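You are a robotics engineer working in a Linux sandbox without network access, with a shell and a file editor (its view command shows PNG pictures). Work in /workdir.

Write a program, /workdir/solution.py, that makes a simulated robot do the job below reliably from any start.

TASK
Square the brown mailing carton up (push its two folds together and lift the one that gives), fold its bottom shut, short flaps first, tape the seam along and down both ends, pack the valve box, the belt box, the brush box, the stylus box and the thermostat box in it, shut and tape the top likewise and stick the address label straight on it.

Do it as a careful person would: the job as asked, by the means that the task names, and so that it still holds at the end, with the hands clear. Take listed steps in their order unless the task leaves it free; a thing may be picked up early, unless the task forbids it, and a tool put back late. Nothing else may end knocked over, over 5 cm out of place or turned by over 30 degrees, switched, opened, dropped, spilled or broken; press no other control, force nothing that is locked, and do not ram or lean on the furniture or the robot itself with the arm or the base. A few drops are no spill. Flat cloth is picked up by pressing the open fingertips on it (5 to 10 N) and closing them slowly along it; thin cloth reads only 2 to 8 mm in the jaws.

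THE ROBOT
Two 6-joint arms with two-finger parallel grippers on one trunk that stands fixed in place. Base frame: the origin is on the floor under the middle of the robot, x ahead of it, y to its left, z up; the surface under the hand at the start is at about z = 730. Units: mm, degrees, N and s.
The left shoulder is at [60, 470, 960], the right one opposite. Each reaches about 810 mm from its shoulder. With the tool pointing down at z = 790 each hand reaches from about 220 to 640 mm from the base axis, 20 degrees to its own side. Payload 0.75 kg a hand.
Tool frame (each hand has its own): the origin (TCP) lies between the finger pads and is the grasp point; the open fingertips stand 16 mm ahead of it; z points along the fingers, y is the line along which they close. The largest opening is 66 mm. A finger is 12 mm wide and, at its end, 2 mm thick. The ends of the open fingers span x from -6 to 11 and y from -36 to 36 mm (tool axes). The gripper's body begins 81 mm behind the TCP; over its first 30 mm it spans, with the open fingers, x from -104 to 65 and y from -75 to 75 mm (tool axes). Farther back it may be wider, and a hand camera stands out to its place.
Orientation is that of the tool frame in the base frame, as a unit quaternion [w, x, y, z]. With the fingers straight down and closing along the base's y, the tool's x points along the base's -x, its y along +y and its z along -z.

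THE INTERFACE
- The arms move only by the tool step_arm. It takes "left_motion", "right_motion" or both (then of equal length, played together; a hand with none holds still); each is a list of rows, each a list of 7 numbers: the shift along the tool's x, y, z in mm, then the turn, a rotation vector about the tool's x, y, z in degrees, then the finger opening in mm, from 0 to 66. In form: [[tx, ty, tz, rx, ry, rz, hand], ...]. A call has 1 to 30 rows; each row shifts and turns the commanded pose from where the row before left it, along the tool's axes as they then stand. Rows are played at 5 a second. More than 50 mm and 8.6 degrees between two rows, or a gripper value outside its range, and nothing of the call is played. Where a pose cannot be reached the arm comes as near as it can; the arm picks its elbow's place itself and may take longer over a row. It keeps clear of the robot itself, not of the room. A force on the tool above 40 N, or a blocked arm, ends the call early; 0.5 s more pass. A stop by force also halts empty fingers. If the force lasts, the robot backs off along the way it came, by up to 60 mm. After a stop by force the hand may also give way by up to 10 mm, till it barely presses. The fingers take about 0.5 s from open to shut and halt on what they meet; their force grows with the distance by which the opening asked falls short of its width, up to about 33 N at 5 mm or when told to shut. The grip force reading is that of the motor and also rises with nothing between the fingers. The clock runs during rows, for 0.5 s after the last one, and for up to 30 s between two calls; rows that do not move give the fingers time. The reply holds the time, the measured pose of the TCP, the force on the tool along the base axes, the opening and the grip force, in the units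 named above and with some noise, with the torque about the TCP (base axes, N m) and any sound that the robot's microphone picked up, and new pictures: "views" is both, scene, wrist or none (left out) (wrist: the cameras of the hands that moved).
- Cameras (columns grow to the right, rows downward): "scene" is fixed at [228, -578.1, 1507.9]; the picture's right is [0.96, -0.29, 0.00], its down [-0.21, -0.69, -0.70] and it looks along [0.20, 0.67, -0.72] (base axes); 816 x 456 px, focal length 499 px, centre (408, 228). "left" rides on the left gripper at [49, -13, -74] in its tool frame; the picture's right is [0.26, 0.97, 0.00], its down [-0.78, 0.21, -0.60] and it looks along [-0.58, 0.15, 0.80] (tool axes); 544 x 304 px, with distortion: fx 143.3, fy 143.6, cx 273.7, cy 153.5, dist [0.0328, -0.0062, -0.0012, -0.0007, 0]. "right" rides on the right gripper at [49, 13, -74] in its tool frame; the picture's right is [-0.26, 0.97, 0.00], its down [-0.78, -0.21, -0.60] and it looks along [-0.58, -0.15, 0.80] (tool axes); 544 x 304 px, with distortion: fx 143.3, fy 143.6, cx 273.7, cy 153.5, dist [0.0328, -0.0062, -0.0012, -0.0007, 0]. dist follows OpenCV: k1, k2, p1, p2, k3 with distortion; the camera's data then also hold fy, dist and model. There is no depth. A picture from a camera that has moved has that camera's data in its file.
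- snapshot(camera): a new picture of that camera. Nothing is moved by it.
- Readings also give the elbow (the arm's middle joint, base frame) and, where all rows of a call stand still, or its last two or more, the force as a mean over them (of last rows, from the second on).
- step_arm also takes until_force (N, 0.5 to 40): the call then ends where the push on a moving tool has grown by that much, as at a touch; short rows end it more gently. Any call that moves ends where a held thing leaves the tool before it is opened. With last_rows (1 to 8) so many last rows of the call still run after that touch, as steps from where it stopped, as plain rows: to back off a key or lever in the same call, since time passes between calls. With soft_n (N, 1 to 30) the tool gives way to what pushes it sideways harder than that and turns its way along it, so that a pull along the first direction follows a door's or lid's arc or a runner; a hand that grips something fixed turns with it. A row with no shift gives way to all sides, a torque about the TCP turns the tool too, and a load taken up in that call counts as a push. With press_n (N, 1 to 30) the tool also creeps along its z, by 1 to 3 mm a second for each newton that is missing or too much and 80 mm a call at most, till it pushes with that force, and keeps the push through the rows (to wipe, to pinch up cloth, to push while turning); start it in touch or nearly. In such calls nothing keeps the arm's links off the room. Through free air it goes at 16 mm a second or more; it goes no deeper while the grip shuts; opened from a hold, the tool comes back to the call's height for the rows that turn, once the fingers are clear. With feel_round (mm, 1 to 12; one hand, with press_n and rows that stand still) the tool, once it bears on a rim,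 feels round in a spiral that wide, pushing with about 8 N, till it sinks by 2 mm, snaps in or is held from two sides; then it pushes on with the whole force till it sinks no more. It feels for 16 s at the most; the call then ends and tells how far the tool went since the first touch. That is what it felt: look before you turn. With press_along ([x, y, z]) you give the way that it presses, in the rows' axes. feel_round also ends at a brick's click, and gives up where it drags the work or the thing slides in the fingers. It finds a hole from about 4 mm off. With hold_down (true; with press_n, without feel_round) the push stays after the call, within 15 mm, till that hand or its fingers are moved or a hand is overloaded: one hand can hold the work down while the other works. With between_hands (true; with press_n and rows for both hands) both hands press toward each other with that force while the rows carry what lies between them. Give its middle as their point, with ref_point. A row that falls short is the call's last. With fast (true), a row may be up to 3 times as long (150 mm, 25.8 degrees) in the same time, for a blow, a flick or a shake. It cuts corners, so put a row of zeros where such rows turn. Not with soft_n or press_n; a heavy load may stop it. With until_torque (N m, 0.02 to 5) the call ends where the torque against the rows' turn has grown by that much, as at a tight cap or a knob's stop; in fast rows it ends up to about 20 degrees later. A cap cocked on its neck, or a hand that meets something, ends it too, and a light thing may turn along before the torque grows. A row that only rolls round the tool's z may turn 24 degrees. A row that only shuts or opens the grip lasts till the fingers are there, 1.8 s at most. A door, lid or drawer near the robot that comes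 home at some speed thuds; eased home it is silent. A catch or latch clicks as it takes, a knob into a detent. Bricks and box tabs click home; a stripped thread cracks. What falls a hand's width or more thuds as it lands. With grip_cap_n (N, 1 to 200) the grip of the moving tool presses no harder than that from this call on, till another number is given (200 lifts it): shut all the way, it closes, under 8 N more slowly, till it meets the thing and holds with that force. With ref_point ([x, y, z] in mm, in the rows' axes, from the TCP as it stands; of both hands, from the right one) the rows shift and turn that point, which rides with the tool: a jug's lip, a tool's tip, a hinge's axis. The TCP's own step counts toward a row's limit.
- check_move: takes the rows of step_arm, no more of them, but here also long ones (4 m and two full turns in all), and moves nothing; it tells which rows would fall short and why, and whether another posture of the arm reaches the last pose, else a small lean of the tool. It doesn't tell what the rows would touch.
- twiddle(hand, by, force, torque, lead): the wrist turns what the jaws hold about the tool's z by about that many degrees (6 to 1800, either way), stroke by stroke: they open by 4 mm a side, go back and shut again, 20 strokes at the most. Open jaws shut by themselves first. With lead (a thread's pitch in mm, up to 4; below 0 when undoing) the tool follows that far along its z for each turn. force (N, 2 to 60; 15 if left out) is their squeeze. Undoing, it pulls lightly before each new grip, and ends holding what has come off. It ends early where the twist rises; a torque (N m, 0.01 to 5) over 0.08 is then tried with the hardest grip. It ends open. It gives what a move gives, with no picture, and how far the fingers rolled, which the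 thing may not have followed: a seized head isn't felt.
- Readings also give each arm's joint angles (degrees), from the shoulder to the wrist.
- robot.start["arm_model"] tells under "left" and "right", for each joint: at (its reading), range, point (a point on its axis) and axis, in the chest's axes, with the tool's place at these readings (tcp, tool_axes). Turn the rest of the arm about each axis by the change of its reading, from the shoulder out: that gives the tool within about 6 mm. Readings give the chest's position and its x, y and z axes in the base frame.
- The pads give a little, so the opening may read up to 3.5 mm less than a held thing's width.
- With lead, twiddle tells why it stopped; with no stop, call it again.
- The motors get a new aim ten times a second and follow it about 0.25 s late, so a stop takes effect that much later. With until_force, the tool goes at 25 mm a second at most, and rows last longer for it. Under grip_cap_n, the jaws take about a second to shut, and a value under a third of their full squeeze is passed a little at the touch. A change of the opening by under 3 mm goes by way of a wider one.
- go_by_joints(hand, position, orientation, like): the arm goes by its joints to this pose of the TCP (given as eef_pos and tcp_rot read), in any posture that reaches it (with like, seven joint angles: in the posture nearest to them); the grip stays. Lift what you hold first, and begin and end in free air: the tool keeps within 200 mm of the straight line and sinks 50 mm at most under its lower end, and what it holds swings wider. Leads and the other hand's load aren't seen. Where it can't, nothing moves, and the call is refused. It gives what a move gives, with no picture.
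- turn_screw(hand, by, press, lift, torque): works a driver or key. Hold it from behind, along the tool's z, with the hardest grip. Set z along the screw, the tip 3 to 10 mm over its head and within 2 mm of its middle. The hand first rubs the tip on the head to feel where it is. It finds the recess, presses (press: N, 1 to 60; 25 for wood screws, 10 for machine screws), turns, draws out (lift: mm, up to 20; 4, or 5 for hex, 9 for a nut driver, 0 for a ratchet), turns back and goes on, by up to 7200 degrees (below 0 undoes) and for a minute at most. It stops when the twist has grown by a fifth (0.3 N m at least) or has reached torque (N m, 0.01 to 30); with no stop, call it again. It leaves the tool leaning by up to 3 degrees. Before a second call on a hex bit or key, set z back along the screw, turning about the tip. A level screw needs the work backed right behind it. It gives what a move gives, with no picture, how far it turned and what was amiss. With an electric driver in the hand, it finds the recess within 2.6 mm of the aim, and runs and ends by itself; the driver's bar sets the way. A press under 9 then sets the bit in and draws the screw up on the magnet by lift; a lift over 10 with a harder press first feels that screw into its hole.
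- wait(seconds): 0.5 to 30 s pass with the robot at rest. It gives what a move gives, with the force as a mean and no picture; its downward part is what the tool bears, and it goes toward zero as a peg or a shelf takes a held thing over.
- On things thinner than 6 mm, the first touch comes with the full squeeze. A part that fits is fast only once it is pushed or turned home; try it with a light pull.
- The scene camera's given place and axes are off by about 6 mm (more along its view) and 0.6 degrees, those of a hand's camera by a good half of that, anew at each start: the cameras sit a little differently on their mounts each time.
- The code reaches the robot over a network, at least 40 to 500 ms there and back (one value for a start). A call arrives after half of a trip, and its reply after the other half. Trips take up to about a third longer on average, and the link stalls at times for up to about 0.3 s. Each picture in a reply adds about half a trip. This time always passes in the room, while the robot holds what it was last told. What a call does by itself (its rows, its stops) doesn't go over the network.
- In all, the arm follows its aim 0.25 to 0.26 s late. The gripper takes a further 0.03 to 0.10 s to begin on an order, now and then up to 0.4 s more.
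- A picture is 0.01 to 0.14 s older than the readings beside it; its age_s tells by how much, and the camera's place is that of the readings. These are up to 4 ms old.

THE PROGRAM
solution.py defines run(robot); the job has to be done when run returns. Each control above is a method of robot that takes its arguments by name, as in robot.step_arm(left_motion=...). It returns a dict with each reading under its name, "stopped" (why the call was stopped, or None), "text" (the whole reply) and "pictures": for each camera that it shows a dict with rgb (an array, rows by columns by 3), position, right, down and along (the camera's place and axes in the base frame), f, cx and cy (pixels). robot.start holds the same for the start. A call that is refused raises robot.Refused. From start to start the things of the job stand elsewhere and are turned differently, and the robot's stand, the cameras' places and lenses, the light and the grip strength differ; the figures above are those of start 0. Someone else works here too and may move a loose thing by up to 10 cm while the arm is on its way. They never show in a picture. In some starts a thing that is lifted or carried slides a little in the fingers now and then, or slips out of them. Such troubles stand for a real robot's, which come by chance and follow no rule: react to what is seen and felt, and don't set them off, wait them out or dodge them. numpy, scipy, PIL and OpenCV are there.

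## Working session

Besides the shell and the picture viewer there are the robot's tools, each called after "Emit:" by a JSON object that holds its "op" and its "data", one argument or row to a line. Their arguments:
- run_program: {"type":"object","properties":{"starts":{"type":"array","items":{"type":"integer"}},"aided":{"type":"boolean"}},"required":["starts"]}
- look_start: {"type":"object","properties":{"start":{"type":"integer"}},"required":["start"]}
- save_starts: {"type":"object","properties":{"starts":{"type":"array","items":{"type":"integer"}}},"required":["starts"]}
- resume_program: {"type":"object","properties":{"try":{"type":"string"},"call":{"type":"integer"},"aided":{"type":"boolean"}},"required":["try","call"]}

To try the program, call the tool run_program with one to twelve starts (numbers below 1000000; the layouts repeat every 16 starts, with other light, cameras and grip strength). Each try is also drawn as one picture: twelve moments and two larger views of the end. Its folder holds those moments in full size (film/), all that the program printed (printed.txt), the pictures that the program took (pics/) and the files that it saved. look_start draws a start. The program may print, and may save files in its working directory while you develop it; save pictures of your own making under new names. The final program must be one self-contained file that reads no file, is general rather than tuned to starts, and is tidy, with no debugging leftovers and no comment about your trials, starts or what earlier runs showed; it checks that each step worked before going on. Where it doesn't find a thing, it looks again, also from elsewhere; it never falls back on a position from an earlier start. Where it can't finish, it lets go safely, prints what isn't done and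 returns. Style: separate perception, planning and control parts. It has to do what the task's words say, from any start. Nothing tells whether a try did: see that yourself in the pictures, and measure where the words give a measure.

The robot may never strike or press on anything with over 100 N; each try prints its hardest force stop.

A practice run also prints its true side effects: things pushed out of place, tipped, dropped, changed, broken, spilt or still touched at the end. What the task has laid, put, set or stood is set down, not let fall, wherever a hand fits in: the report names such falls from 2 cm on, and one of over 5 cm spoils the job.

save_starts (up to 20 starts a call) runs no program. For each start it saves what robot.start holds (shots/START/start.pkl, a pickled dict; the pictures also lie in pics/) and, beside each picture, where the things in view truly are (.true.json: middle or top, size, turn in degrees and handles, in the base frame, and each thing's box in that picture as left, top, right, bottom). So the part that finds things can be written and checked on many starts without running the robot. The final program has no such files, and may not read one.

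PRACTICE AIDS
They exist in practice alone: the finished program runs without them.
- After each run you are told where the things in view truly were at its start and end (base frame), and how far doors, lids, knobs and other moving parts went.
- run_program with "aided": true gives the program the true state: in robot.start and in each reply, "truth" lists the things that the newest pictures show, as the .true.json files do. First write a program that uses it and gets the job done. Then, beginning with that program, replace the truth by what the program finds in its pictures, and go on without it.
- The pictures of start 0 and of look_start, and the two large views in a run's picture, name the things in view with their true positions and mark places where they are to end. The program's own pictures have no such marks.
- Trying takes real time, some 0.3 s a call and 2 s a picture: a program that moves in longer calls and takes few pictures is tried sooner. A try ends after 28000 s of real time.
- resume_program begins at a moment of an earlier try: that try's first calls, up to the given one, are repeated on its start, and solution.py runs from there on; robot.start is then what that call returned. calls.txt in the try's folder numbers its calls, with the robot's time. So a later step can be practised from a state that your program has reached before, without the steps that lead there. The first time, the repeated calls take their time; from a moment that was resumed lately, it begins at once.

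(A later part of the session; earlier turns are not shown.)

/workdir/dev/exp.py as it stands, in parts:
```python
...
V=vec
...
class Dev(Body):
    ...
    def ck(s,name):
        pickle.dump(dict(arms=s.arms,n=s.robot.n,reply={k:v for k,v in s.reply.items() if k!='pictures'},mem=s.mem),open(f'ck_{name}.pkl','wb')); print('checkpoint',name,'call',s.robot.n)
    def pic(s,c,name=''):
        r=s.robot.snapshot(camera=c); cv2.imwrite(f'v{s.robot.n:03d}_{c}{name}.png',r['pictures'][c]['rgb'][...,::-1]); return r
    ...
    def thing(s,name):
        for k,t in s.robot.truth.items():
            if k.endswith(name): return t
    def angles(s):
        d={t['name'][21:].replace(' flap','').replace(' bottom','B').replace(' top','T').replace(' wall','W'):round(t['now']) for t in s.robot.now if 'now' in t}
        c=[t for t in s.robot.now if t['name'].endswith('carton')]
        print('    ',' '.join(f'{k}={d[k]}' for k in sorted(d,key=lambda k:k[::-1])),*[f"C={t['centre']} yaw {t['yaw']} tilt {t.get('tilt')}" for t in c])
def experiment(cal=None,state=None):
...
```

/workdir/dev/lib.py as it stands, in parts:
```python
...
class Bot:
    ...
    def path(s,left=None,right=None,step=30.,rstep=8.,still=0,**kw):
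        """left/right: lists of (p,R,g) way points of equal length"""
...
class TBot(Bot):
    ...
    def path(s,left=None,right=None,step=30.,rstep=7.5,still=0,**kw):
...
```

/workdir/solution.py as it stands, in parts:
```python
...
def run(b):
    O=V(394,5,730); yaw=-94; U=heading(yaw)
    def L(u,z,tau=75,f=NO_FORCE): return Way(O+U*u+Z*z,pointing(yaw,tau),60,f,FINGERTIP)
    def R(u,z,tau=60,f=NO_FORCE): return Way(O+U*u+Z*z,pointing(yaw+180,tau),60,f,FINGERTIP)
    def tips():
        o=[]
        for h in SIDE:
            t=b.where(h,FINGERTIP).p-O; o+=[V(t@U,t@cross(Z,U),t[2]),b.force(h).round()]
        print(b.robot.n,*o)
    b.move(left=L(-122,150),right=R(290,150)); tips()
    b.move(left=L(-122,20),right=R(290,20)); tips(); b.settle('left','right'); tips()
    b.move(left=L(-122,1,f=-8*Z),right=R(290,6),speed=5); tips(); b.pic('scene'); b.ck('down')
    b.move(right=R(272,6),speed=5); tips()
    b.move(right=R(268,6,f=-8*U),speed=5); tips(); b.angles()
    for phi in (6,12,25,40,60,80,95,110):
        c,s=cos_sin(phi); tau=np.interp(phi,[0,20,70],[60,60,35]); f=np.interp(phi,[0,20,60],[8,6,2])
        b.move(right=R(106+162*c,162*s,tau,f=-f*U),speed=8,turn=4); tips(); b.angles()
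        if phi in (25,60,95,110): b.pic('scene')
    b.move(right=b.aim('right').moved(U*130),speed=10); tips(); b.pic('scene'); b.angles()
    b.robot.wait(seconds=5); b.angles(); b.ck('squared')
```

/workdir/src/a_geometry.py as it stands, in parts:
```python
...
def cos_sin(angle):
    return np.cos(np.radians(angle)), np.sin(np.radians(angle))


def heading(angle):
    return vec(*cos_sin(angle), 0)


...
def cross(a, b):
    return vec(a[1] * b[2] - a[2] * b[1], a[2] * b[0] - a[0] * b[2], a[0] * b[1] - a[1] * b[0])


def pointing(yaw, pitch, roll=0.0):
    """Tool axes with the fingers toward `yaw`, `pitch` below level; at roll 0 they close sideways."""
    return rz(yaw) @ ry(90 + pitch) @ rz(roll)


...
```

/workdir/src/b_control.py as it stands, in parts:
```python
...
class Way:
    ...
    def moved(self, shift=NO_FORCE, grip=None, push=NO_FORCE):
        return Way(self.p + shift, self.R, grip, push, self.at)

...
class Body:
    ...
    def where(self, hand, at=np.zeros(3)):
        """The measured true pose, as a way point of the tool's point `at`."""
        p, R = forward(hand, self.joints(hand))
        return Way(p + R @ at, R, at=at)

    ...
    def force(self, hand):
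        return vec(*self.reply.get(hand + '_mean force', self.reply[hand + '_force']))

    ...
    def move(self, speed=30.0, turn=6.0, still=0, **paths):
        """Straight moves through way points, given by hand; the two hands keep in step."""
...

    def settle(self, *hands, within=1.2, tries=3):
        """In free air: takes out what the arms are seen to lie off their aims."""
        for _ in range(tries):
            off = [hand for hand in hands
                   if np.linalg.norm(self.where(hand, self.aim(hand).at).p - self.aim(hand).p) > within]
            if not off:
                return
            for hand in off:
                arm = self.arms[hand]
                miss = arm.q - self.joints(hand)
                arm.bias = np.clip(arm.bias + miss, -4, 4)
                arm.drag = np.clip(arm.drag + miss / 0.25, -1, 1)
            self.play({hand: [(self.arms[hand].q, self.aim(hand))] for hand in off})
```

Emit:
{"op": "run_program", "data": {
  "starts": [0],
  "aided": true
}}

```text
start 0: the program ran to its end; ended at 40 s after 26 calls; force stops 0; side effects: order is still touched; picture: runs/016_start0/film.png
truly, at the start (base frame, mm): brown mailing carton middle [394.0, 5.0, 732.0], turned -94.0 degrees; valve box middle [498.0, 416.0, 758.0], turned -32.0 degrees; brown mailing carton inside top [350.0, 8.0, 813.0], turned -94.0 degrees; belt box middle [445.0, 312.0, 751.0], turned -32.0 degrees; brush box middle [391.0, 477.0, 753.0], turned -32.0 degrees; stylus box middle [358.0, 361.0, 750.0], turned -32.0 degrees; thermostat box middle [294.0, 418.0, 755.0], turned -32.0 degrees; address label middle [545.0, -254.0, 805.0], turned -104.0 degrees; brown mailing carton left bottom flap middle [309.0, 41.0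, 738.0], turned to 0.0 degrees (shut 90.0, open 0.0); brown mailing carton front bottom flap middle [303.0, 11.0, 732.0], turned to 0.0 degrees (shut 90.0, open 0.0); brown mailing carton left wall middle [396.0, 35.0, 738.0], turned to 2.0 degrees (shut 90.0, open 0.0); brown mailing carton back bottom flap middle [292.0, -149.0, 741.0], turned to 0.0 degrees (shut 90.0, open 0.0); brown mailing carton back wall middle [383.0, -155.0, 741.0], turned to 178.0 degrees (shut 90.0, open 0.0); brown mailing carton right bottom flap middle [294.0, -179.0, 735.0], turned to -0.0 degrees (shut 90.0, open 0.0); brown mailing carton left top flap middle [483.0, 29.0, 738.0], turned to 0.0 degrees (shut 90.0, open 0.0); order board middle [397.0, 401.0, 734.0], turned -122.0 degrees
truly, at the end (base frame, mm): brown mailing carton middle [396.0, 23.0, 734.0], turned -95.0 degrees; valve box middle [498.0, 416.0, 758.0], turned -32.0 degrees; brown mailing carton inside top [351.0, 25.0, 816.0], turned -95.0 degrees; belt box middle [445.0, 312.0, 751.0], turned -32.0 degrees; brush box middle [391.0, 477.0, 753.0], turned -32.0 degrees; stylus box middle [358.0, 361.0, 750.0], turned -32.0 degrees; thermostat box middle [294.0, 418.0, 755.0], turned -32.0 degrees; address label middle [545.0, -254.0, 805.0], turned -104.0 degrees; brown mailing carton left wall middle [398.0, 53.0, 741.0], turned to 2.0 degrees (shut 90.0, open 0.0); brown mailing carton left top flap middle [485.0, 46.0, 741.0], turned to 0.0 degrees (shut 90.0, open 0.0); brown mailing carton left bottom flap middle [311.0, 60.0, 741.0], turned to 0.0 degrees (shut 90.0, open 0.0); brown mailing carton front top flap middle [487.0, 16.0, 734.0], turned to -0.0 degrees (shut 90.0, open 0.0); brown mailing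 carton front bottom flap middle [305.0, 31.0, 734.0], turned to 0.0 degrees (shut 90.0, open 0.0); brown mailing carton back wall middle [383.0, -136.0, 740.0], turned to 178.0 degrees (shut 90.0, open 0.0); brown mailing carton back bottom flap middle [292.0, -129.0, 740.0], turned to 0.0 degrees (shut 90.0, open 0.0); brown mailing carton back top flap middle [474.0, -144.0, 740.0], turned to 0.0 degrees (shut 90.0, open 0.0)
truly, parts that move: brown mailing carton left bottom flap turns from 90 (shut) to 0 (open) degrees: 0 at the start, 0 to 0 on the way, 0 at the end; brown mailing carton front bottom flap turns from 90 (shut) to 0 (open) degrees: 0 at the start, 0 to 0 on the way, 0 at the end; brown mailing carton left wall turns from 90 (shut) to 0 (open) degrees: 2 at the start, 2 to 2 on the way, 2 at the end; brown mailing carton back bottom flap turns from 90 (shut) to 0 (open) degrees: 0 at the start, 0 to 0 on the way, 0 at the end; brown mailing carton back wall turns from 90 (shut) to 0 (open) degrees: 178 at the start, 178 to 178 on the way, 178 at the end; brown mailing carton right bottom flap turns from 90 (shut) to 0 (open) degrees: -0 at the start, -0 to -0 on the way, -0 at the end; brown mailing carton left top flap turns from 90 (shut) to 0 (open) degrees: 0 at the start, 0 to 0 on the way, 0 at the end; brown mailing carton right wall turns from 90 (shut) to 0 (open) degrees: 2 at the start, 2 to 2 on the way, 2 at the end
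3 [-121.9   -0.   151.8] [-5.  4.  0.] [288.9   2.1 151.3] [ 0. -0.  2.]
4 [-121.2   -0.1   22.3] [ 0. -2.  2.] [290.3   1.3  20.1] [1. 1. 2.]
7 [-124.3   -1.8   16.1] [ 6. -5. -5.] [289.8   0.5  19.8] [ 2. -1. -0.]
8 [-127.4   -2.2    1.3] [-8.  6. 16.] [290.4  -0.5   6.8] [-4. -2.  3.]
checkpoint down call 9
10 [-127.4   -2.1    1.3] [-8.  6. 17.] [271.   -0.1   7.2] [-5. -2.  3.]
11 [-131.3    3.7    1.1] [-3.  4. 14.] [247.5  -8.3  11.7] [-4. -3.  2.]
     backB=0 leftB=0 frontB=0 leftT=0 rightT=0 frontT=0 backW=178 leftW=2 C=[396.0, 24.0, 733.0] yaw -95.0 tilt 1
12 [-131.2    3.7    1.1] [-3.  5. 14.] [242.   -9.9  24.9] [ 3.  0. -4.]
     backB=0 leftB=0 frontB=0 leftT=0 rightT=0 frontT=0 backW=178 leftW=2 C=[396.0, 24.0, 734.0] yaw -95.0 tilt 1
13 [-131.2    3.8    1.1] [-3.  5. 16.] [240.3 -10.   40.7] [ 2.  1. -4.]
     backB=0 leftB=0 frontB=0 leftT=0 rightT=0 frontT=0 backW=178 leftW=2 C=[396.0, 24.0, 734.0] yaw -95.0 tilt 1
14 [-131.1    3.8    1.1] [-4.  5. 15.] [232.6  -7.4  74.9] [ 0.  0. -5.]
     backB=0 leftB=0 frontB=0 leftT=0 rightT=0 frontT=0 backW=178 leftW=2 C=[396.0, 24.0, 734.0] yaw -95.0 tilt 1
16 [-131.1    3.8    1.1] [-2.  4. 14.] [214.8  -8.9 110.3] [-0.  0. -3.]
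     backB=0 leftB=0 frontB=0 backT=0 leftT=0 frontT=0 backW=178 leftW=2 C=[396.0, 24.0, 734.0] yaw -95.0 tilt 1
17 [-131.     3.9    1.1] [-3.  4. 14.] [180.4  -5.  143.8] [-1. -1. -4.]
     backB=0 leftB=0 frontB=0 backT=0 leftT=0 frontT=0 backW=178 leftW=2 C=[396.0, 24.0, 734.0] yaw -95.0 tilt 1
19 [-130.9    3.9    1.1] [-2.  4. 14.] [127.4  -6.3 163.2] [-5. -2.  2.]
     backB=0 leftB=0 frontB=0 leftT=0 frontT=0 backW=178 leftW=2 rightW=2 C=[396.0, 24.0, 734.0] yaw -95.0 tilt 1
20 [-130.9    3.9    1.1] [-2.  4. 15.] [ 86.4  -8.2 164.8] [-5. -4.  2.]
     backB=0 leftB=0 frontB=0 leftT=0 frontT=0 backW=178 leftW=2 rightW=2 C=[396.0, 24.0, 734.0] yaw -95.0 tilt 1
22 [-130.8    3.9    1.1] [-2.  3. 14.] [ 44.7  -8.7 155.4] [-5. -5.  1.]
     backB=0 leftB=0 frontB=0 leftT=0 frontT=0 backW=178 leftW=2 rightW=2 C=[396.0, 24.0, 734.0] yaw -95.0 tilt 1
24 [-130.7    3.8    1.1] [-2.  4. 14.] [179.5  -1.4 152.7] [ 5.  3. -3.]
     backB=0 leftB=0 frontB=0 backT=0 leftT=0 frontT=0 backW=178 leftW=2 C=[396.0, 23.0, 734.0] yaw -95.0 tilt 1
     backB=0 leftB=0 frontB=0 backT=0 leftT=0 frontT=0 backW=178 leftW=2 C=[396.0, 23.0, 734.0] yaw -95.0 tilt 1
checkpoint squared call 26
```

```bash
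cd /workdir; python3 - <<'EOF'
import re
s=open('src/b_control.py').read()
s=s.replace("""                arm.bias = np.clip(arm.bias + miss, -4, 4)
                arm.drag = np.clip(arm.drag + miss / 0.25, -1, 1)
""","""                miss[np.abs(miss) < 0.07] = 0
                arm.bias = np.clip(arm.bias + miss, -4, 4)
                arm.drag = np.where(miss * arm.drag < 0, 0.8 * np.sign(miss), arm.drag)
""")
s=s.replace("within=1.2, tries=3","within=1.5, tries=2")
open('src/b_control.py','w').write(s)
s=open('solution.py').read()
s=s.replace("def L(u,z,tau=75","def L(u,z,tau=85").replace("def R(u,z,tau=60","def R(u,z,tau=80").replace("R(290,6)","R(290,2.5)").replace("R(272,6)","R(272,2.5)").replace("R(268,6,","R(262,2.5,").replace("[60,60,35]","[80,80,50]").replace("R(106+162*c,162*s,","R(102+162*c,162*s,").replace("L(-122,1,f=-8*Z)","L(-120,1,f=-8*Z)")
open('solution.py','w').write(s)
EOF
```

```text
(no output)
```

Emit:
{"op": "run_program", "data": {
  "starts": [0],
  "aided": true
}}

```text
start 0: the program ran to its end; ended at 24 s after 18 calls; force stops 1, the hardest at 43 N; side effects: order right is still touched; order left is still touched; picture: runs/017_start0/film.png
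truly, at the start (base frame, mm): brown mailing carton middle [394.0, 5.0, 732.0], turned -94.0 degrees; valve box middle [498.0, 416.0, 758.0], turned -32.0 degrees; brown mailing carton inside top [350.0, 8.0, 813.0], turned -94.0 degrees; belt box middle [445.0, 312.0, 751.0], turned -32.0 degrees; brush box middle [391.0, 477.0, 753.0], turned -32.0 degrees; stylus box middle [358.0, 361.0, 750.0], turned -32.0 degrees; thermostat box middle [294.0, 418.0, 755.0], turned -32.0 degrees; address label middle [545.0, -254.0, 805.0], turned -104.0 degrees; brown mailing carton left bottom flap middle [309.0, 41.0, 738.0], turned to 0.0 degrees (shut 90.0, open 0.0); brown mailing carton front bottom flap middle [303.0, 11.0, 732.0], turned to 0.0 degrees (shut 90.0, open 0.0); brown mailing carton left wall middle [396.0, 35.0, 738.0], turned to 2.0 degrees (shut 90.0, open 0.0); brown mailing carton back bottom flap middle [292.0, -149.0, 741.0], turned to 0.0 degrees (shut 90.0, open 0.0); brown mailing carton back wall middle [383.0, -155.0, 741.0], turned to 178.0 degrees (shut 90.0, open 0.0); brown mailing carton right bottom flap middle [294.0, -179.0, 735.0], turned to -0.0 degrees (shut 90.0, open 0.0); brown mailing carton left top flap middle [483.0, 29.0, 738.0], turned to 0.0 degrees (shut 90.0, open 0.0); order board middle [397.0, 401.0, 734.0], turned -122.0 degrees
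truly, at the end (base frame, mm): brown mailing carton middle [413.0, 40.0, 773.0], turned -93.0 degrees; valve box middle [498.0, 416.0, 758.0], turned -32.0 degrees; brown mailing carton inside top [370.0, 73.0, 848.0], turned -93.0 degrees; belt box middle [445.0, 312.0, 751.0], turned -32.0 degrees; brush box middle [391.0, 477.0, 753.0], turned -32.0 degrees; stylus box middle [358.0, 361.0, 750.0], turned -32.0 degrees; thermostat box middle [294.0, 418.0, 755.0], turned -32.0 degrees; address label middle [545.0, -254.0, 805.0], turned -104.0 degrees; brown mailing carton left wall middle [415.0, 70.0, 768.0], turned to 2.0 degrees (shut 90.0, open 0.0); brown mailing carton right wall middle [403.0, -135.0, 846.0], turned to 2.0 degrees (shut 90.0, open 0.0); brown mailing carton left bottom flap middle [327.0, 75.0, 768.0], turned to 0.0 degrees (shut 90.0, open 0.0); brown mailing carton left top flap middle [502.0, 65.0, 768.0], turned to 0.0 degrees (shut 90.0, open 0.0); brown mailing carton back wall middle [405.0, -105.0, 841.0], turned to 178.0 degrees (shut 90.0, open 0.0); brown mailing carton right bottom flap middle [316.0, -130.0, 846.0], turned to 0.0 degrees (shut 90.0, open 0.0); brown mailing carton right top flap middle [491.0, -140.0, 846.0], turned to -0.0 degrees (shut 90.0, open 0.0); brown mailing carton front bottom flap middle [322.0, 45.0, 773.0], turned to 0.1 degrees (shut 90.0, open 0.0)
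truly, parts that move: brown mailing carton left bottom flap turns from 90 (shut) to 0 (open) degrees: 0 at the start, 0 to 0 on the way, 0 at the end; brown mailing carton front bottom flap turns from 90 (shut) to 0 (open) degrees: 0 at the start, 0 to 0.1 on the way, 0.1 at the end; brown mailing carton left wall turns from 90 (shut) to 0 (open) degrees: 2 at the start, 2 to 2 on the way, 2 at the end; brown mailing carton back bottom flap turns from 90 (shut) to 0 (open) degrees: 0 at the start, 0 to 0 on the way, 0 at the end; brown mailing carton back wall turns from 90 (shut) to 0 (open) degrees: 178 at the start, 178 to 178 on the way, 178 at the end; brown mailing carton right bottom flap turns from 90 (shut) to 0 (open) degrees: -0 at the start, -0 to -0 on the way, 0 at the end; brown mailing carton left top flap turns from 90 (shut) to 0 (open) degrees: 0 at the start, 0 to 0 on the way, 0 at the end; brown mailing carton right wall turns from 90 (shut) to 0 (open) degrees: 2 at the start, 2 to 2 on the way, 2 at the end
3 [-121.1   -0.8  152.1] [-5.  5.  0.] [289.    1.5 150.6] [ 6.  2. -2.]
4 [-121.4    0.1   22.1] [ 0. -2.  2.] [290.5  -0.1  19.7] [1. 2. 2.]
5 [-120.8    0.1   19.8] [-5.  4.  3.] [290.5   0.1  19.2] [1. 1. 3.]
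6 [-124.2   -1.1   -0.2] [-4.  4. 14.] [291.   -1.6   1.2] [-1.  0.  3.]
checkpoint down call 7
8 [-124.3   -1.    -0.2] [-5.  5. 14.] [272.9   0.2   2.3] [-5. -3.  2.]
9 [-125.9   -0.    -0.1] [-3.  7. 10.] [258.8  -4.    3.5] [ -6. -19.  14.]
     backB=0 leftB=0 rightB=0 frontB=0 leftT=0 frontT=0 backW=178 leftW=2 C=[396.0, 18.0, 732.0] yaw -95.0 tilt 0
10 [-126.5    0.5   -0.2] [-8. 10. 14.] [257.7  -6.4  12.5] [  1. -12.  -6.]
     backB=0 leftB=0 rightB=0 frontB=0 leftT=0 frontT=0 backW=178 leftW=2 C=[396.0, 18.0, 734.0] yaw -95.0 tilt 1
11 [-126.6    0.5   -0.2] [-7.  9. 12.] [256.4  -6.2  29.2] [ -2. -15.  -4.]
     backB=0 leftB=0 rightB=0 frontB=0 leftT=0 frontT=0 backW=178 leftW=2 C=[396.0, 18.0, 739.0] yaw -95.0 tilt 4
12 [-126.6    0.6   -0.3] [-7.  9. 13.] [252.1  -4.8  63.4] [ -6. -18.  -2.]
     backB=0 leftB=0 rightB=0 frontB=0 leftT=0 frontT=0 backW=178 leftW=2 C=[396.0, 19.0, 750.0] yaw -95.0 tilt 9
14 [-128.     1.7   -0.3] [-6.  9. 13.] [242.7   3.5 101. ] [ -3. -21.   3.]
     backB=0 leftB=0 rightB=0 frontB=0 leftT=0 frontT=0 backW=178 leftW=2 C=[399.0, 22.0, 761.0] yaw -94.0 tilt 15
15 [-140.8    9.7   -0.5] [-5. 13. 17.] [216.9  16.4 139.5] [-10. -35.  12.]
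     backB=0 leftB=0 rightB=0 frontB=0 leftT=0 frontT=0 backW=178 leftW=2 C=[410.0, 37.0, 772.0] yaw -93.0 tilt 21
TROUBLE stopped in row 2 (right hand): the force on the tool passed its limit at 43 N (the readings are from after the stop); the commanded pose is now the measured one
  File "solution.py", line 20, in run
    b.move(right=R(102+162*c,162*s,tau,f=-f*U),speed=8,turn=4); tips(); b.angles()
    ~~~~~~^^^^^^^^^^^^^^^^^^^^^^^^^^^^^^^^^^^^^^^^^^^^^^^^^^^^
```

```bash
cd /workdir; sed -i "s/round(t\['now'\]) for t/round(t['now'],1) for t/; s/f'{k}={d\[k\]}'/f'{k}={d[k]:g}'/" dev/exp.py; cat > solution.py <<'EOF'
import sys; sys.path.insert(0,'/workdir/dev')
from exp import *
@experiment(cal=0)
def run(b):
    O=V(394,5,730); yaw=-94; U=heading(yaw); EDGE=V(-6,0,16)
    def L(u,z,tau,f=NO_FORCE): return Way(O+U*u+Z*z,pointing(yaw,tau),60,f,EDGE)
    def R(u,z,tau,f=NO_FORCE): return Way(O+U*u+Z*z,pointing(yaw+180,tau),60,f,EDGE)
    def tips():
        o=[]
        for h in SIDE:
            t=b.where(h,EDGE).p-O; o+=[V(t@U,t@cross(Z,U),t[2]),b.force(h).round()]
        c=b.thing('carton'); print(b.robot.n,*o,'wall',b.thing('left wall')['now'],c['centre'],c['tilt'])
    tl,tr=78,65
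    b.move(left=L(-118,150,tl),right=R(290,150,tr))
    b.move(left=L(-118,20,tl),right=R(290,20,tr)); b.settle('left','right'); tips()
    b.move(left=L(-112,2,tl,f=-8*Z),right=R(290,8,tr),speed=5); tips()
    b.move(right=R(268,8,tr),speed=5); tips()
    for f,z in ((5,8),(10,8),(15,8),(20,8),(25,8),(25,11),(25,14),(30,18)):
        b.move(left=L(-112,2,tl,f=-8*Z+U*f*.7),right=R(266,z,tr,f=-f*U),speed=5); tips()
    b.pic('right'); b.pic('left')
EOF
```

```text
(no output)
```

Emit:
{"op": "run_program", "data": {
  "starts": [0],
  "aided": true
}}

```text
start 0: the program ran to its end; ended at 17 s after 12 calls; force stops 1, the hardest at 43 N; side effects: order back is still touched; order left is still touched; picture: runs/018_start0/film.png
truly, at the start (base frame, mm): brown mailing carton middle [394.0, 5.0, 732.0], turned -94.0 degrees; valve box middle [498.0, 416.0, 758.0], turned -32.0 degrees; brown mailing carton inside top [350.0, 8.0, 813.0], turned -94.0 degrees; belt box middle [445.0, 312.0, 751.0], turned -32.0 degrees; brush box middle [391.0, 477.0, 753.0], turned -32.0 degrees; stylus box middle [358.0, 361.0, 750.0], turned -32.0 degrees; thermostat box middle [294.0, 418.0, 755.0], turned -32.0 degrees; address label middle [545.0, -254.0, 805.0], turned -104.0 degrees; brown mailing carton left bottom flap middle [309.0, 41.0, 738.0], turned to 0.0 degrees (shut 90.0, open 0.0); brown mailing carton front bottom flap middle [303.0, 11.0, 732.0], turned to 0.0 degrees (shut 90.0, open 0.0); brown mailing carton left wall middle [396.0, 35.0, 738.0], turned to 2.0 degrees (shut 90.0, open 0.0); brown mailing carton back bottom flap middle [292.0, -149.0, 741.0], turned to 0.0 degrees (shut 90.0, open 0.0); brown mailing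 carton back wall middle [383.0, -155.0, 741.0], turned to 178.0 degrees (shut 90.0, open 0.0); brown mailing carton right bottom flap middle [294.0, -179.0, 735.0], turned to -0.0 degrees (shut 90.0, open 0.0); brown mailing carton left top flap middle [483.0, 29.0, 738.0], turned to 0.0 degrees (shut 90.0, open 0.0); order board middle [397.0, 401.0, 734.0], turned -122.0 degrees
truly, at the end (base frame, mm): brown mailing carton middle [399.0, 15.0, 732.0], turned -95.0 degrees; valve box middle [498.0, 416.0, 758.0], turned -32.0 degrees; brown mailing carton inside top [354.0, 19.0, 814.0], turned -95.0 degrees; belt box middle [445.0, 312.0, 751.0], turned -32.0 degrees; brush box middle [391.0, 477.0, 753.0], turned -32.0 degrees; stylus box middle [358.0, 361.0, 750.0], turned -32.0 degrees; thermostat box middle [294.0, 418.0, 755.0], turned -32.0 degrees; address label middle [545.0, -254.0, 805.0], turned -104.0 degrees; brown mailing carton left wall middle [401.0, 45.0, 739.0], turned to 2.0 degrees (shut 90.0, open 0.0); brown mailing carton right wall middle [382.0, -174.0, 734.0], turned to 2.0 degrees (shut 90.0, open 0.0); brown mailing carton back wall middle [385.0, -144.0, 741.0], turned to 178.0 degrees (shut 90.0, open 0.0); brown mailing carton left bottom flap middle [314.0, 53.0, 739.0], turned to 0.0 degrees (shut 90.0, open 0.0); brown mailing carton right bottom flap middle [295.0, -166.0, 734.0], turned to -0.0 degrees (shut 90.0, open 0.0); brown mailing carton left top flap middle [488.0, 38.0, 739.0], turned to 0.0 degrees (shut 90.0, open 0.0); brown mailing carton right top flap middle [469.0, -182.0, 734.0], turned to -0.0 degrees (shut 90.0, open 0.0); brown mailing carton front bottom flap middle [308.0, 23.0, 732.0], turned to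 0.0 degrees (shut 90.0, open 0.0)
truly, parts that move: brown mailing carton left bottom flap turns from 90 (shut) to 0 (open) degrees: 0 at the start, 0 to 0 on the way, 0 at the end; brown mailing carton front bottom flap turns from 90 (shut) to 0 (open) degrees: 0 at the start, 0 to 0 on the way, 0 at the end; brown mailing carton left wall turns from 90 (shut) to 0 (open) degrees: 2 at the start, 2 to 2.3 on the way, 2 at the end; brown mailing carton back bottom flap turns from 90 (shut) to 0 (open) degrees: 0 at the start, 0 to 0 on the way, 0 at the end; brown mailing carton back wall turns from 90 (shut) to 0 (open) degrees: 178 at the start, 177.7 to 178 on the way, 178 at the end; brown mailing carton right bottom flap turns from 90 (shut) to 0 (open) degrees: -0 at the start, -0 to -0 on the way, -0 at the end; brown mailing carton left top flap turns from 90 (shut) to 0 (open) degrees: 0 at the start, 0 to 0 on the way, 0 at the end; brown mailing carton right wall turns from 90 (shut) to 0 (open) degrees: 2 at the start, 2 to 2.3 on the way, 2 at the end
5 [-117.3   -0.6   20.2] [ 0. -1.  3.] [291.1   0.5  19.5] [1. 0. 3.] wall 2.0 [394.0, 5.0, 732.0] 0
6 [-119.5   -1.7    1.9] [-8.  9. 16.] [291.5   0.1   7.7] [-2. -1.  4.] wall 2.0 [394.0, 5.0, 732.0] 0
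7 [-119.5   -1.6    1.8] [-9. 10. 16.] [268.7   0.7   8.1] [-4. -2.  2.] wall 2.0 [394.0, 5.0, 732.0] 0
8 [-118.3   -0.9    2.3] [-5. 16. 17.] [254.5  -3.9  10.4] [-4. -4.  4.] wall 2.0 [396.0, 17.0, 732.0] 0
9 [-116.9    1.2    2.1] [-1. 22. 16.] [255.1  -3.1  10. ] [ -2. -16.   4.] wall 2.0 [397.0, 16.0, 732.0] 0
10 [-117.2    2.5    2.4] [-1. 30. 15.] [254.7  -2.9  10.3] [ -2. -28.   2.] wall 2.3 [398.0, 16.0, 732.0] 0
TROUBLE stopped in row 2 (left hand): the force on the tool passed its limit at 43 N (the readings are from after the stop); the commanded pose is now the measured one
  File "solution.py", line 19, in run
    b.move(left=L(-112,2,tl,f=-8*Z+U*f*.7),right=R(266,z,tr,f=-f*U),speed=5); tips()
    ~~~~~~^^^^^^^^^^^^^^^^^^^^^^^^^^^^^^^^^^^^^^^^^^^^^^^^^^^^^^^^^^^^^^^^^^
```

```bash
cd /workdir; cat > solution.py <<'EOF'
import sys; sys.path.insert(0,'/workdir/dev')
from exp import *
@experiment(cal=0)
def run(b):
    O=V(394,5,730); yaw=-94; U=heading(yaw); EDGE=V(-6,0,16)
    def L(u,z,tau,f=NO_FORCE): return Way(O+U*u+Z*z,pointing(yaw,tau),60,f,EDGE)
    def R(u,z,tau,f=NO_FORCE): return Way(O+U*u+Z*z,pointing(yaw+180,tau),60,f,EDGE)
    def tips():
        o=[]
        for h in SIDE:
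            t=b.where(h,EDGE).p-O; o+=[V(t@U,t@cross(Z,U),t[2]),b.force(h).round()]
        c=b.thing('carton'); print(b.robot.n,*o,'wall',b.thing('left wall')['now'],c['centre'],c['tilt'])
    tl,tr=75,65
    b.move(left=L(-118,150,tl),right=R(290,150,tr))
    b.move(left=L(-118,20,tl),right=R(290,20,tr)); b.settle('left','right'); tips()
    b.move(left=L(-112,3,tl,f=-5*Z),right=R(290,7.5,tr),speed=5); tips()
    b.move(right=R(268,7.5,tr),speed=5); tips()
    for f,z in ((5,7.5),(8,7.5),(8,16),(8,22),(10,22),(12,22),(14,22),(16,22),(18,22)):
        b.move(left=L(-112,3,tl,f=-5*Z+U*f*.4),right=R(266,z,tr,f=-f*U),speed=5); tips()
        if b.thing('left wall')['now']>4: break
    else: return
    b.ck('open')
    for phi in (12,25,40,60,80,95,110):
        c,s=cos_sin(phi); tau=np.interp(phi,[0,20,70],[tr,tr,45]); f=np.interp(phi,[8,25,60],[8,4,1])
        b.move(right=R(102+162*c,4+162*s,tau,f=-f*U),speed=8,turn=4); tips()
        if phi in (60,95,110): b.pic('scene')
    b.move(right=b.aim('right').moved(U*130),speed=10); tips(); b.pic('scene'); b.angles()
    b.robot.wait(seconds=5); b.angles(); b.ck('squared')
EOF
```

```text
(no output)
```

Emit:
{"op": "run_program", "data": {
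  "starts": [0],
  "aided": true
}}

```text
start 0: the program ran to its end; ended at 27 s after 18 calls; force stops 0; side effects: order right is still touched; order back is still touched; order left is still touched; picture: runs/019_start0/film.png
truly, at the start (base frame, mm): brown mailing carton middle [394.0, 5.0, 732.0], turned -94.0 degrees; valve box middle [498.0, 416.0, 758.0], turned -32.0 degrees; brown mailing carton inside top [350.0, 8.0, 813.0], turned -94.0 degrees; belt box middle [445.0, 312.0, 751.0], turned -32.0 degrees; brush box middle [391.0, 477.0, 753.0], turned -32.0 degrees; stylus box middle [358.0, 361.0, 750.0], turned -32.0 degrees; thermostat box middle [294.0, 418.0, 755.0], turned -32.0 degrees; address label middle [545.0, -254.0, 805.0], turned -104.0 degrees; brown mailing carton left bottom flap middle [309.0, 41.0, 738.0], turned to 0.0 degrees (shut 90.0, open 0.0); brown mailing carton front bottom flap middle [303.0, 11.0, 732.0], turned to 0.0 degrees (shut 90.0, open 0.0); brown mailing carton left wall middle [396.0, 35.0, 738.0], turned to 2.0 degrees (shut 90.0, open 0.0); brown mailing carton back bottom flap middle [292.0, -149.0, 741.0], turned to 0.0 degrees (shut 90.0, open 0.0); brown mailing carton back wall middle [383.0, -155.0, 741.0], turned to 178.0 degrees (shut 90.0, open 0.0); brown mailing carton right bottom flap middle [294.0, -179.0, 735.0], turned to -0.0 degrees (shut 90.0, open 0.0); brown mailing carton left top flap middle [483.0, 29.0, 738.0], turned to 0.0 degrees (shut 90.0, open 0.0); order board middle [397.0, 401.0, 734.0], turned -122.0 degrees
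truly, at the end (base frame, mm): brown mailing carton middle [429.0, 33.0, 732.0], turned -93.0 degrees; valve box middle [498.0, 416.0, 758.0], turned -32.0 degrees; belt box middle [445.0, 312.0, 751.0], turned -32.0 degrees; brush box middle [391.0, 477.0, 753.0], turned -32.0 degrees; stylus box middle [358.0, 361.0, 750.0], turned -32.0 degrees; thermostat box middle [294.0, 418.0, 755.0], turned -32.0 degrees; address label middle [545.0, -254.0, 805.0], turned -104.0 degrees; brown mailing carton left wall middle [433.0, 109.0, 806.0], turned to 63.1 degrees (shut 90.0, open 0.0); brown mailing carton right wall middle [421.0, -114.0, 805.0], turned to 63.1 degrees (shut 90.0, open 0.0); brown mailing carton left bottom flap middle [345.0, 113.0, 806.0], turned to 0.0 degrees (shut 90.0, open 0.0); brown mailing carton left top flap middle [520.0, 104.0, 806.0], turned to 0.0 degrees (shut 90.0, open 0.0); brown mailing carton back wall middle [425.0, -39.0, 879.0], turned to 116.9 degrees (shut 90.0, open 0.0); brown mailing carton right top flap middle [509.0, -119.0, 804.0], turned to -0.0 degrees (shut 90.0, open 0.0); brown mailing carton right bottom flap middle [334.0, -110.0, 804.0], turned to -0.0 degrees (shut 90.0, open 0.0); brown mailing carton front bottom flap middle [338.0, 38.0, 732.0], turned to 0.0 degrees (shut 90.0, open 0.0); brown mailing carton back top flap middle [516.0, -43.0, 879.0], turned to 0.0 degrees (shut 90.0, open 0.0)
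truly, parts that move: brown mailing carton left bottom flap turns from 90 (shut) to 0 (open) degrees: 0 at the start, 0 to 0 on the way, 0 at the end; brown mailing carton front bottom flap turns from 90 (shut) to 0 (open) degrees: 0 at the start, 0 to 0 on the way, 0 at the end; brown mailing carton left wall turns from 90 (shut) to 0 (open) degrees: 2 at the start, 2 to 63.9 on the way, 63.1 at the end; brown mailing carton back bottom flap turns from 90 (shut) to 0 (open) degrees: 0 at the start, 0 to 0 on the way, 0 at the end; brown mailing carton back wall turns from 90 (shut) to 0 (open) degrees: 178 at the start, 116.1 to 178 on the way, 116.9 at the end; brown mailing carton right bottom flap turns from 90 (shut) to 0 (open) degrees: -0 at the start, -0 to -0 on the way, -0 at the end; brown mailing carton left top flap turns from 90 (shut) to 0 (open) degrees: 0 at the start, 0 to 0 on the way, 0 at the end; brown mailing carton right wall turns from 90 (shut) to 0 (open) degrees: 2 at the start, 2 to 63.1 on the way, 63.1 at the end
5 [-118.3   -0.9   18.9] [-1.  1.  2.] [290.8   0.9  19.7] [0. 1. 3.] wall 2.0 [394.0, 5.0, 732.0] 0
6 [-117.5   -0.9    2.8] [-9. 10. 14.] [291.8  -2.1   5.8] [-4. -1.  4.] wall 2.0 [394.0, 5.0, 732.0] 0
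7 [-117.5   -0.8    2.8] [-10.  10.  15.] [268.5   0.8   7.2] [-4. -4.  3.] wall 2.0 [394.0, 5.0, 732.0] 0
8 [-114.8    2.6    2.7] [-0.  7.  8.] [257.5  -2.9   8.8] [-5. -8.  3.] wall 2.0 [397.0, 13.0, 732.0] 0
9 [-115.3    3.9    2.7] [-2. 12.  9.] [256.9  -2.    9.4] [ -3. -11.   4.] wall 2.1 [398.0, 14.0, 732.0] 0
10 [-116.3    4.7    2.9] [-3. 13. 10.] [255.1  -0.   19.3] [ 4. -9. -6.] wall 5.6 [399.0, 15.0, 732.0] 0
checkpoint open call 10
11 [-116.3    4.7    2.8] [-3. 13.  8.] [252.9  -2.2  38.4] [ -2. -11.  -5.] wall 9.3 [399.0, 15.0, 734.0] 1
12 [-116.3    4.8    2.8] [-3. 12.  9.] [247.4   0.6  73.2] [ -1. -10.  -3.] wall 12.6 [400.0, 15.0, 742.0] 5
13 [-116.1    4.9    2.8] [-4. 12.  9.] [223.9  -0.4 111.2] [ 0. -4. -2.] wall 35.4 [400.0, 13.0, 736.0] 2
14 [-116.     5.     2.9] [-3. 13. 10.] [183.6   1.2 144.8] [-0. -3. -2.] wall 57.6 [400.0, 12.0, 734.0] 1
16 [-122.1   11.2    3.1] [-1. 17. 10.] [166.6  19.7 150.2] [-12. -32.   3.] wall 63.9 [412.0, 16.0, 732.0] 0
TROUBLE stopped in row 6 (right hand): the arm was blocked (hand on something outside); the commanded pose is now the measured one
  File "solution.py", line 25, in run
    b.move(right=R(102+162*c,4+162*s,tau,f=-f*U),speed=8,turn=4); tips()
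    ~~~~~~^^^^^^^^^^^^^^^^^^^^^^^^^^^^^^^^^^^^^^^^^^^^^^^^^^^^^^
```

```bash
cd /workdir; cat > solution.py <<'EOF'
import sys; sys.path.insert(0,'/workdir/dev')
from exp import *
@experiment(cal=0,state=('019','open'))
def run(b):
    O=V(394,5,730); yaw=-94; U=heading(yaw); EDGE=V(-6,0,16)
    def L(u,tau,f=NO_FORCE): return Way(O+U*u+Z*12*cos_sin(tau)[0],pointing(yaw,tau),60,f,EDGE)
    def R(u,z,tau,f=NO_FORCE): return Way(O+U*u+Z*z,pointing(yaw+180,tau),60,f,EDGE)
    def tips():
        o=[]
        for h in SIDE:
            t=b.where(h,EDGE).p-O; o+=[V(t@U,t@cross(Z,U),t[2]),b.force(h).round()]
        c=b.thing('carton'); print(b.robot.n,*o,'wall',b.thing('left wall')['now'],c['centre'],c['tilt'])
    for phi in (12,25,40,60,80,90,100,108):
        c,s=cos_sin(phi); tau=np.interp(phi,[0,20,70],[65,65,45]); f=np.interp(phi,[8,25,60],[8,4,1])
        b.move(left=L(-116,np.interp(phi,[25,90,108],[75,38,33]),-2*Z+f*.4*U),right=R(102+162*c,4+160*s,tau,f=-f*U),speed=8,turn=4); tips()
        if phi in (60,90,108): b.pic('scene')
    b.move(right=b.aim('right').moved(U*100),speed=10); tips(); b.pic('scene'); b.angles()
    b.robot.wait(seconds=5); b.angles(); b.ck('squared')
    b.robot.wait(seconds=20); b.angles()
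EOF
```

```text
(no output)
```

Emit:
{"op": "resume_program", "data": {
  "try": "019_start0",
  "call": 10,
  "aided": true
}}

```text
start 0: the program ran to its end; ended at 59 s after 15 calls; force stops 0; side effects: order back is still touched; order left is still touched; picture: runs/020_start0/film.png
truly, at the start (base frame, mm): brown mailing carton middle [394.0, 5.0, 732.0], turned -94.0 degrees; valve box middle [498.0, 416.0, 758.0], turned -32.0 degrees; brown mailing carton inside top [350.0, 8.0, 813.0], turned -94.0 degrees; belt box middle [445.0, 312.0, 751.0], turned -32.0 degrees; brush box middle [391.0, 477.0, 753.0], turned -32.0 degrees; stylus box middle [358.0, 361.0, 750.0], turned -32.0 degrees; thermostat box middle [294.0, 418.0, 755.0], turned -32.0 degrees; address label middle [545.0, -254.0, 805.0], turned -104.0 degrees; brown mailing carton left bottom flap middle [309.0, 41.0, 738.0], turned to 0.0 degrees (shut 90.0, open 0.0); brown mailing carton front bottom flap middle [303.0, 11.0, 732.0], turned to 0.0 degrees (shut 90.0, open 0.0); brown mailing carton left wall middle [396.0, 35.0, 738.0], turned to 2.0 degrees (shut 90.0, open 0.0); brown mailing carton back bottom flap middle [292.0, -149.0, 741.0], turned to 0.0 degrees (shut 90.0, open 0.0); brown mailing carton back wall middle [383.0, -155.0, 741.0], turned to 178.0 degrees (shut 90.0, open 0.0); brown mailing carton right bottom flap middle [294.0, -179.0, 735.0], turned to -0.0 degrees (shut 90.0, open 0.0); brown mailing carton left top flap middle [483.0, 29.0, 738.0], turned to 0.0 degrees (shut 90.0, open 0.0); order board middle [397.0, 401.0, 734.0], turned -122.0 degrees
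truly, at the end (base frame, mm): brown mailing carton middle [402.0, 19.0, 735.0], turned -94.0 degrees; valve box middle [498.0, 416.0, 758.0], turned -32.0 degrees; belt box middle [445.0, 312.0, 751.0], turned -32.0 degrees; brush box middle [391.0, 477.0, 753.0], turned -32.0 degrees; stylus box middle [358.0, 361.0, 750.0], turned -32.0 degrees; thermostat box middle [294.0, 418.0, 755.0], turned -32.0 degrees; address label middle [545.0, -254.0, 805.0], turned -104.0 degrees; brown mailing carton left wall middle [408.0, 101.0, 815.0], turned to 69.8 degrees (shut 90.0, open 0.0); brown mailing carton right wall middle [393.0, -122.0, 807.0], turned to 69.8 degrees (shut 90.0, open 0.0); brown mailing carton left bottom flap middle [321.0, 106.0, 815.0], turned to 0.0 degrees (shut 90.0, open 0.0); brown mailing carton left top flap middle [495.0, 95.0, 815.0], turned to 0.0 degrees (shut 90.0, open 0.0); brown mailing carton back wall middle [399.0, -41.0, 887.0], turned to 110.2 degrees (shut 90.0, open 0.0); brown mailing carton right bottom flap middle [306.0, -116.0, 807.0], turned to -0.0 degrees (shut 90.0, open 0.0); brown mailing carton right top flap middle [480.0, -128.0, 807.0], turned to -0.4 degrees (shut 90.0, open 0.0); brown mailing carton back bottom flap middle [308.0, -34.0, 888.0], turned to 0.0 degrees (shut 90.0, open 0.0); brown mailing carton front bottom flap middle [311.0, 25.0, 735.0], turned to 0.0 degrees (shut 90.0, open 0.0)
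truly, parts that move: brown mailing carton left bottom flap turns from 90 (shut) to 0 (open) degrees: 0 at the start, 0 to 0 on the way, 0 at the end; brown mailing carton front bottom flap turns from 90 (shut) to 0 (open) degrees: 0 at the start, 0 to 0 on the way, 0 at the end; brown mailing carton left wall turns from 90 (shut) to 0 (open) degrees: 2 at the start, 2 to 106.2 on the way, 69.8 at the end; brown mailing carton back bottom flap turns from 90 (shut) to 0 (open) degrees: 0 at the start, 0 to 0 on the way, 0 at the end; brown mailing carton back wall turns from 90 (shut) to 0 (open) degrees: 178 at the start, 73.8 to 178 on the way, 110.2 at the end; brown mailing carton right bottom flap turns from 90 (shut) to 0 (open) degrees: -0 at the start, -0 to -0 on the way, -0 at the end; brown mailing carton left top flap turns from 90 (shut) to 0 (open) degrees: 0 at the start, 0 to 0 on the way, 0 at the end; brown mailing carton right wall turns from 90 (shut) to 0 (open) degrees: 2 at the start, 2 to 106.2 on the way, 69.8 at the end
11 [-116.7    2.9    2.9] [6. 2. 4.] [253.5  -2.8  38.7] [ -2. -12.  -5.] wall 6.0 [398.0, 15.0, 737.0] 3
12 [-119.4    2.4    2.9] [1. 4. 3.] [245.2  -1.9  72.2] [-2. -6. -5.] wall 11.0 [398.0, 18.0, 743.0] 6
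13 [-121.2    2.4    5.2] [3. 2. 1.] [225.   -0.9 108.1] [-1. -5. -3.] wall 29.4 [398.0, 19.0, 741.0] 4
14 [-122.7    3.5    7.5] [-2.  4. 12.] [183.9   1.4 143.3] [-1. -3. -3.] wall 54.0 [399.0, 19.0, 737.0] 1
16 [-125.     4.4    9.7] [-4.  7. 13.] [130.1   1.  162.8] [-4. -5.  1.] wall 77.1 [399.0, 21.0, 735.0] 1
17 [-126.1    5.8   11. ] [-2.  9. 13.] [101.2   1.8 167.3] [-5. -6.  2.] wall 87.7 [400.0, 22.0, 735.0] 2
19 [-127.     6.2   11.2] [-2.  9. 14.] [ 72.1   1.7 167. ] [-4. -6.  4.] wall 98.4 [401.0, 22.0, 736.0] 2
20 [-127.4    6.3   11.5] [-3.  9. 13.] [ 50.9   2.  163.6] [-6. -7.  4.] wall 106.2 [401.0, 22.0, 736.0] 2
22 [-125.6    6.1   11.6] [-2.  5. 10.] [150.5  -0.  155.7] [ 6.  3. -2.] wall 69.4 [403.0, 21.0, 735.0] 2
     backB=0 leftB=0 rightB=-0 frontB=0 leftT=0 rightT=-0.4 backW=110.2 leftW=69.8 C=[403.0, 20.0, 735.0] yaw -94.0 tilt 2
     backB=0 leftB=0 rightB=-0 frontB=0 leftT=0 rightT=-0.4 backW=110.2 leftW=69.8 C=[402.0, 20.0, 735.0] yaw -94.0 tilt 2
checkpoint squared call 24
     backB=0 leftB=0 rightB=-0 frontB=0 leftT=0 rightT=-0.4 backW=110.2 leftW=69.8 C=[402.0, 19.0, 735.0] yaw -94.0 tilt 2
```

```bash
cd /workdir; cat > solution.py <<'EOF'
import sys; sys.path.insert(0,'/workdir/dev')
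from exp import *
@experiment(cal=0,state=('020','squared'))
def run(b):
    yaw=-94; U=heading(yaw)
    b.move(left=b.aim('left').moved(-U*40+Z*40)); b.move(left=b.aim('left').moved(-U*60+Z*130))
    b.move(right=b.aim('right').moved(U*20+Z*40)); b.pic('scene'); b.angles()
    def R(O,phi,dz=0,f=NO_FORCE):
        c,s=cos_sin(phi); return Way(O+U*(92+157*c)+Z*(157*s+6+dz),pointing(yaw+180,70),60,f,FINGERTIP)
    def tips():
        t=b.where('right',FINGERTIP).p-O
        c=b.thing('carton'); print(b.robot.n,V(t@U,t@cross(Z,U),t[2]),b.force('right').round(),'wall',b.thing('left wall')['now'],c['centre'],c['yaw'],c['tilt'])
    for top,hold in ((118,0),(118,8),(128,0),(136,0)):
        O=V(*b.thing('carton')['centre'][:2],730); p0=b.thing('left wall')['now']
        b.move(right=R(O,p0,25)); b.move(right=R(O,p0,0,-6*Z),speed=6); tips()
        ph=np.linspace(p0,top,8)
        b.move(right=[R(O,p,0,-6*Z-U*np.interp(p,[70,100,130],[2,1,-2])) for p in ph],speed=8); tips()
        if hold: b.robot.wait(seconds=hold)
        b.move(right=[R(O,p,0,-3*Z) for p in np.linspace(top,top-25,4)]+[R(O,top-30,40)],speed=10); tips()
        b.pic('scene'); b.angles(); b.ck(f'o{top}')
        if b.thing('left wall')['now']>87: break
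EOF
```

```text
(no output)
```

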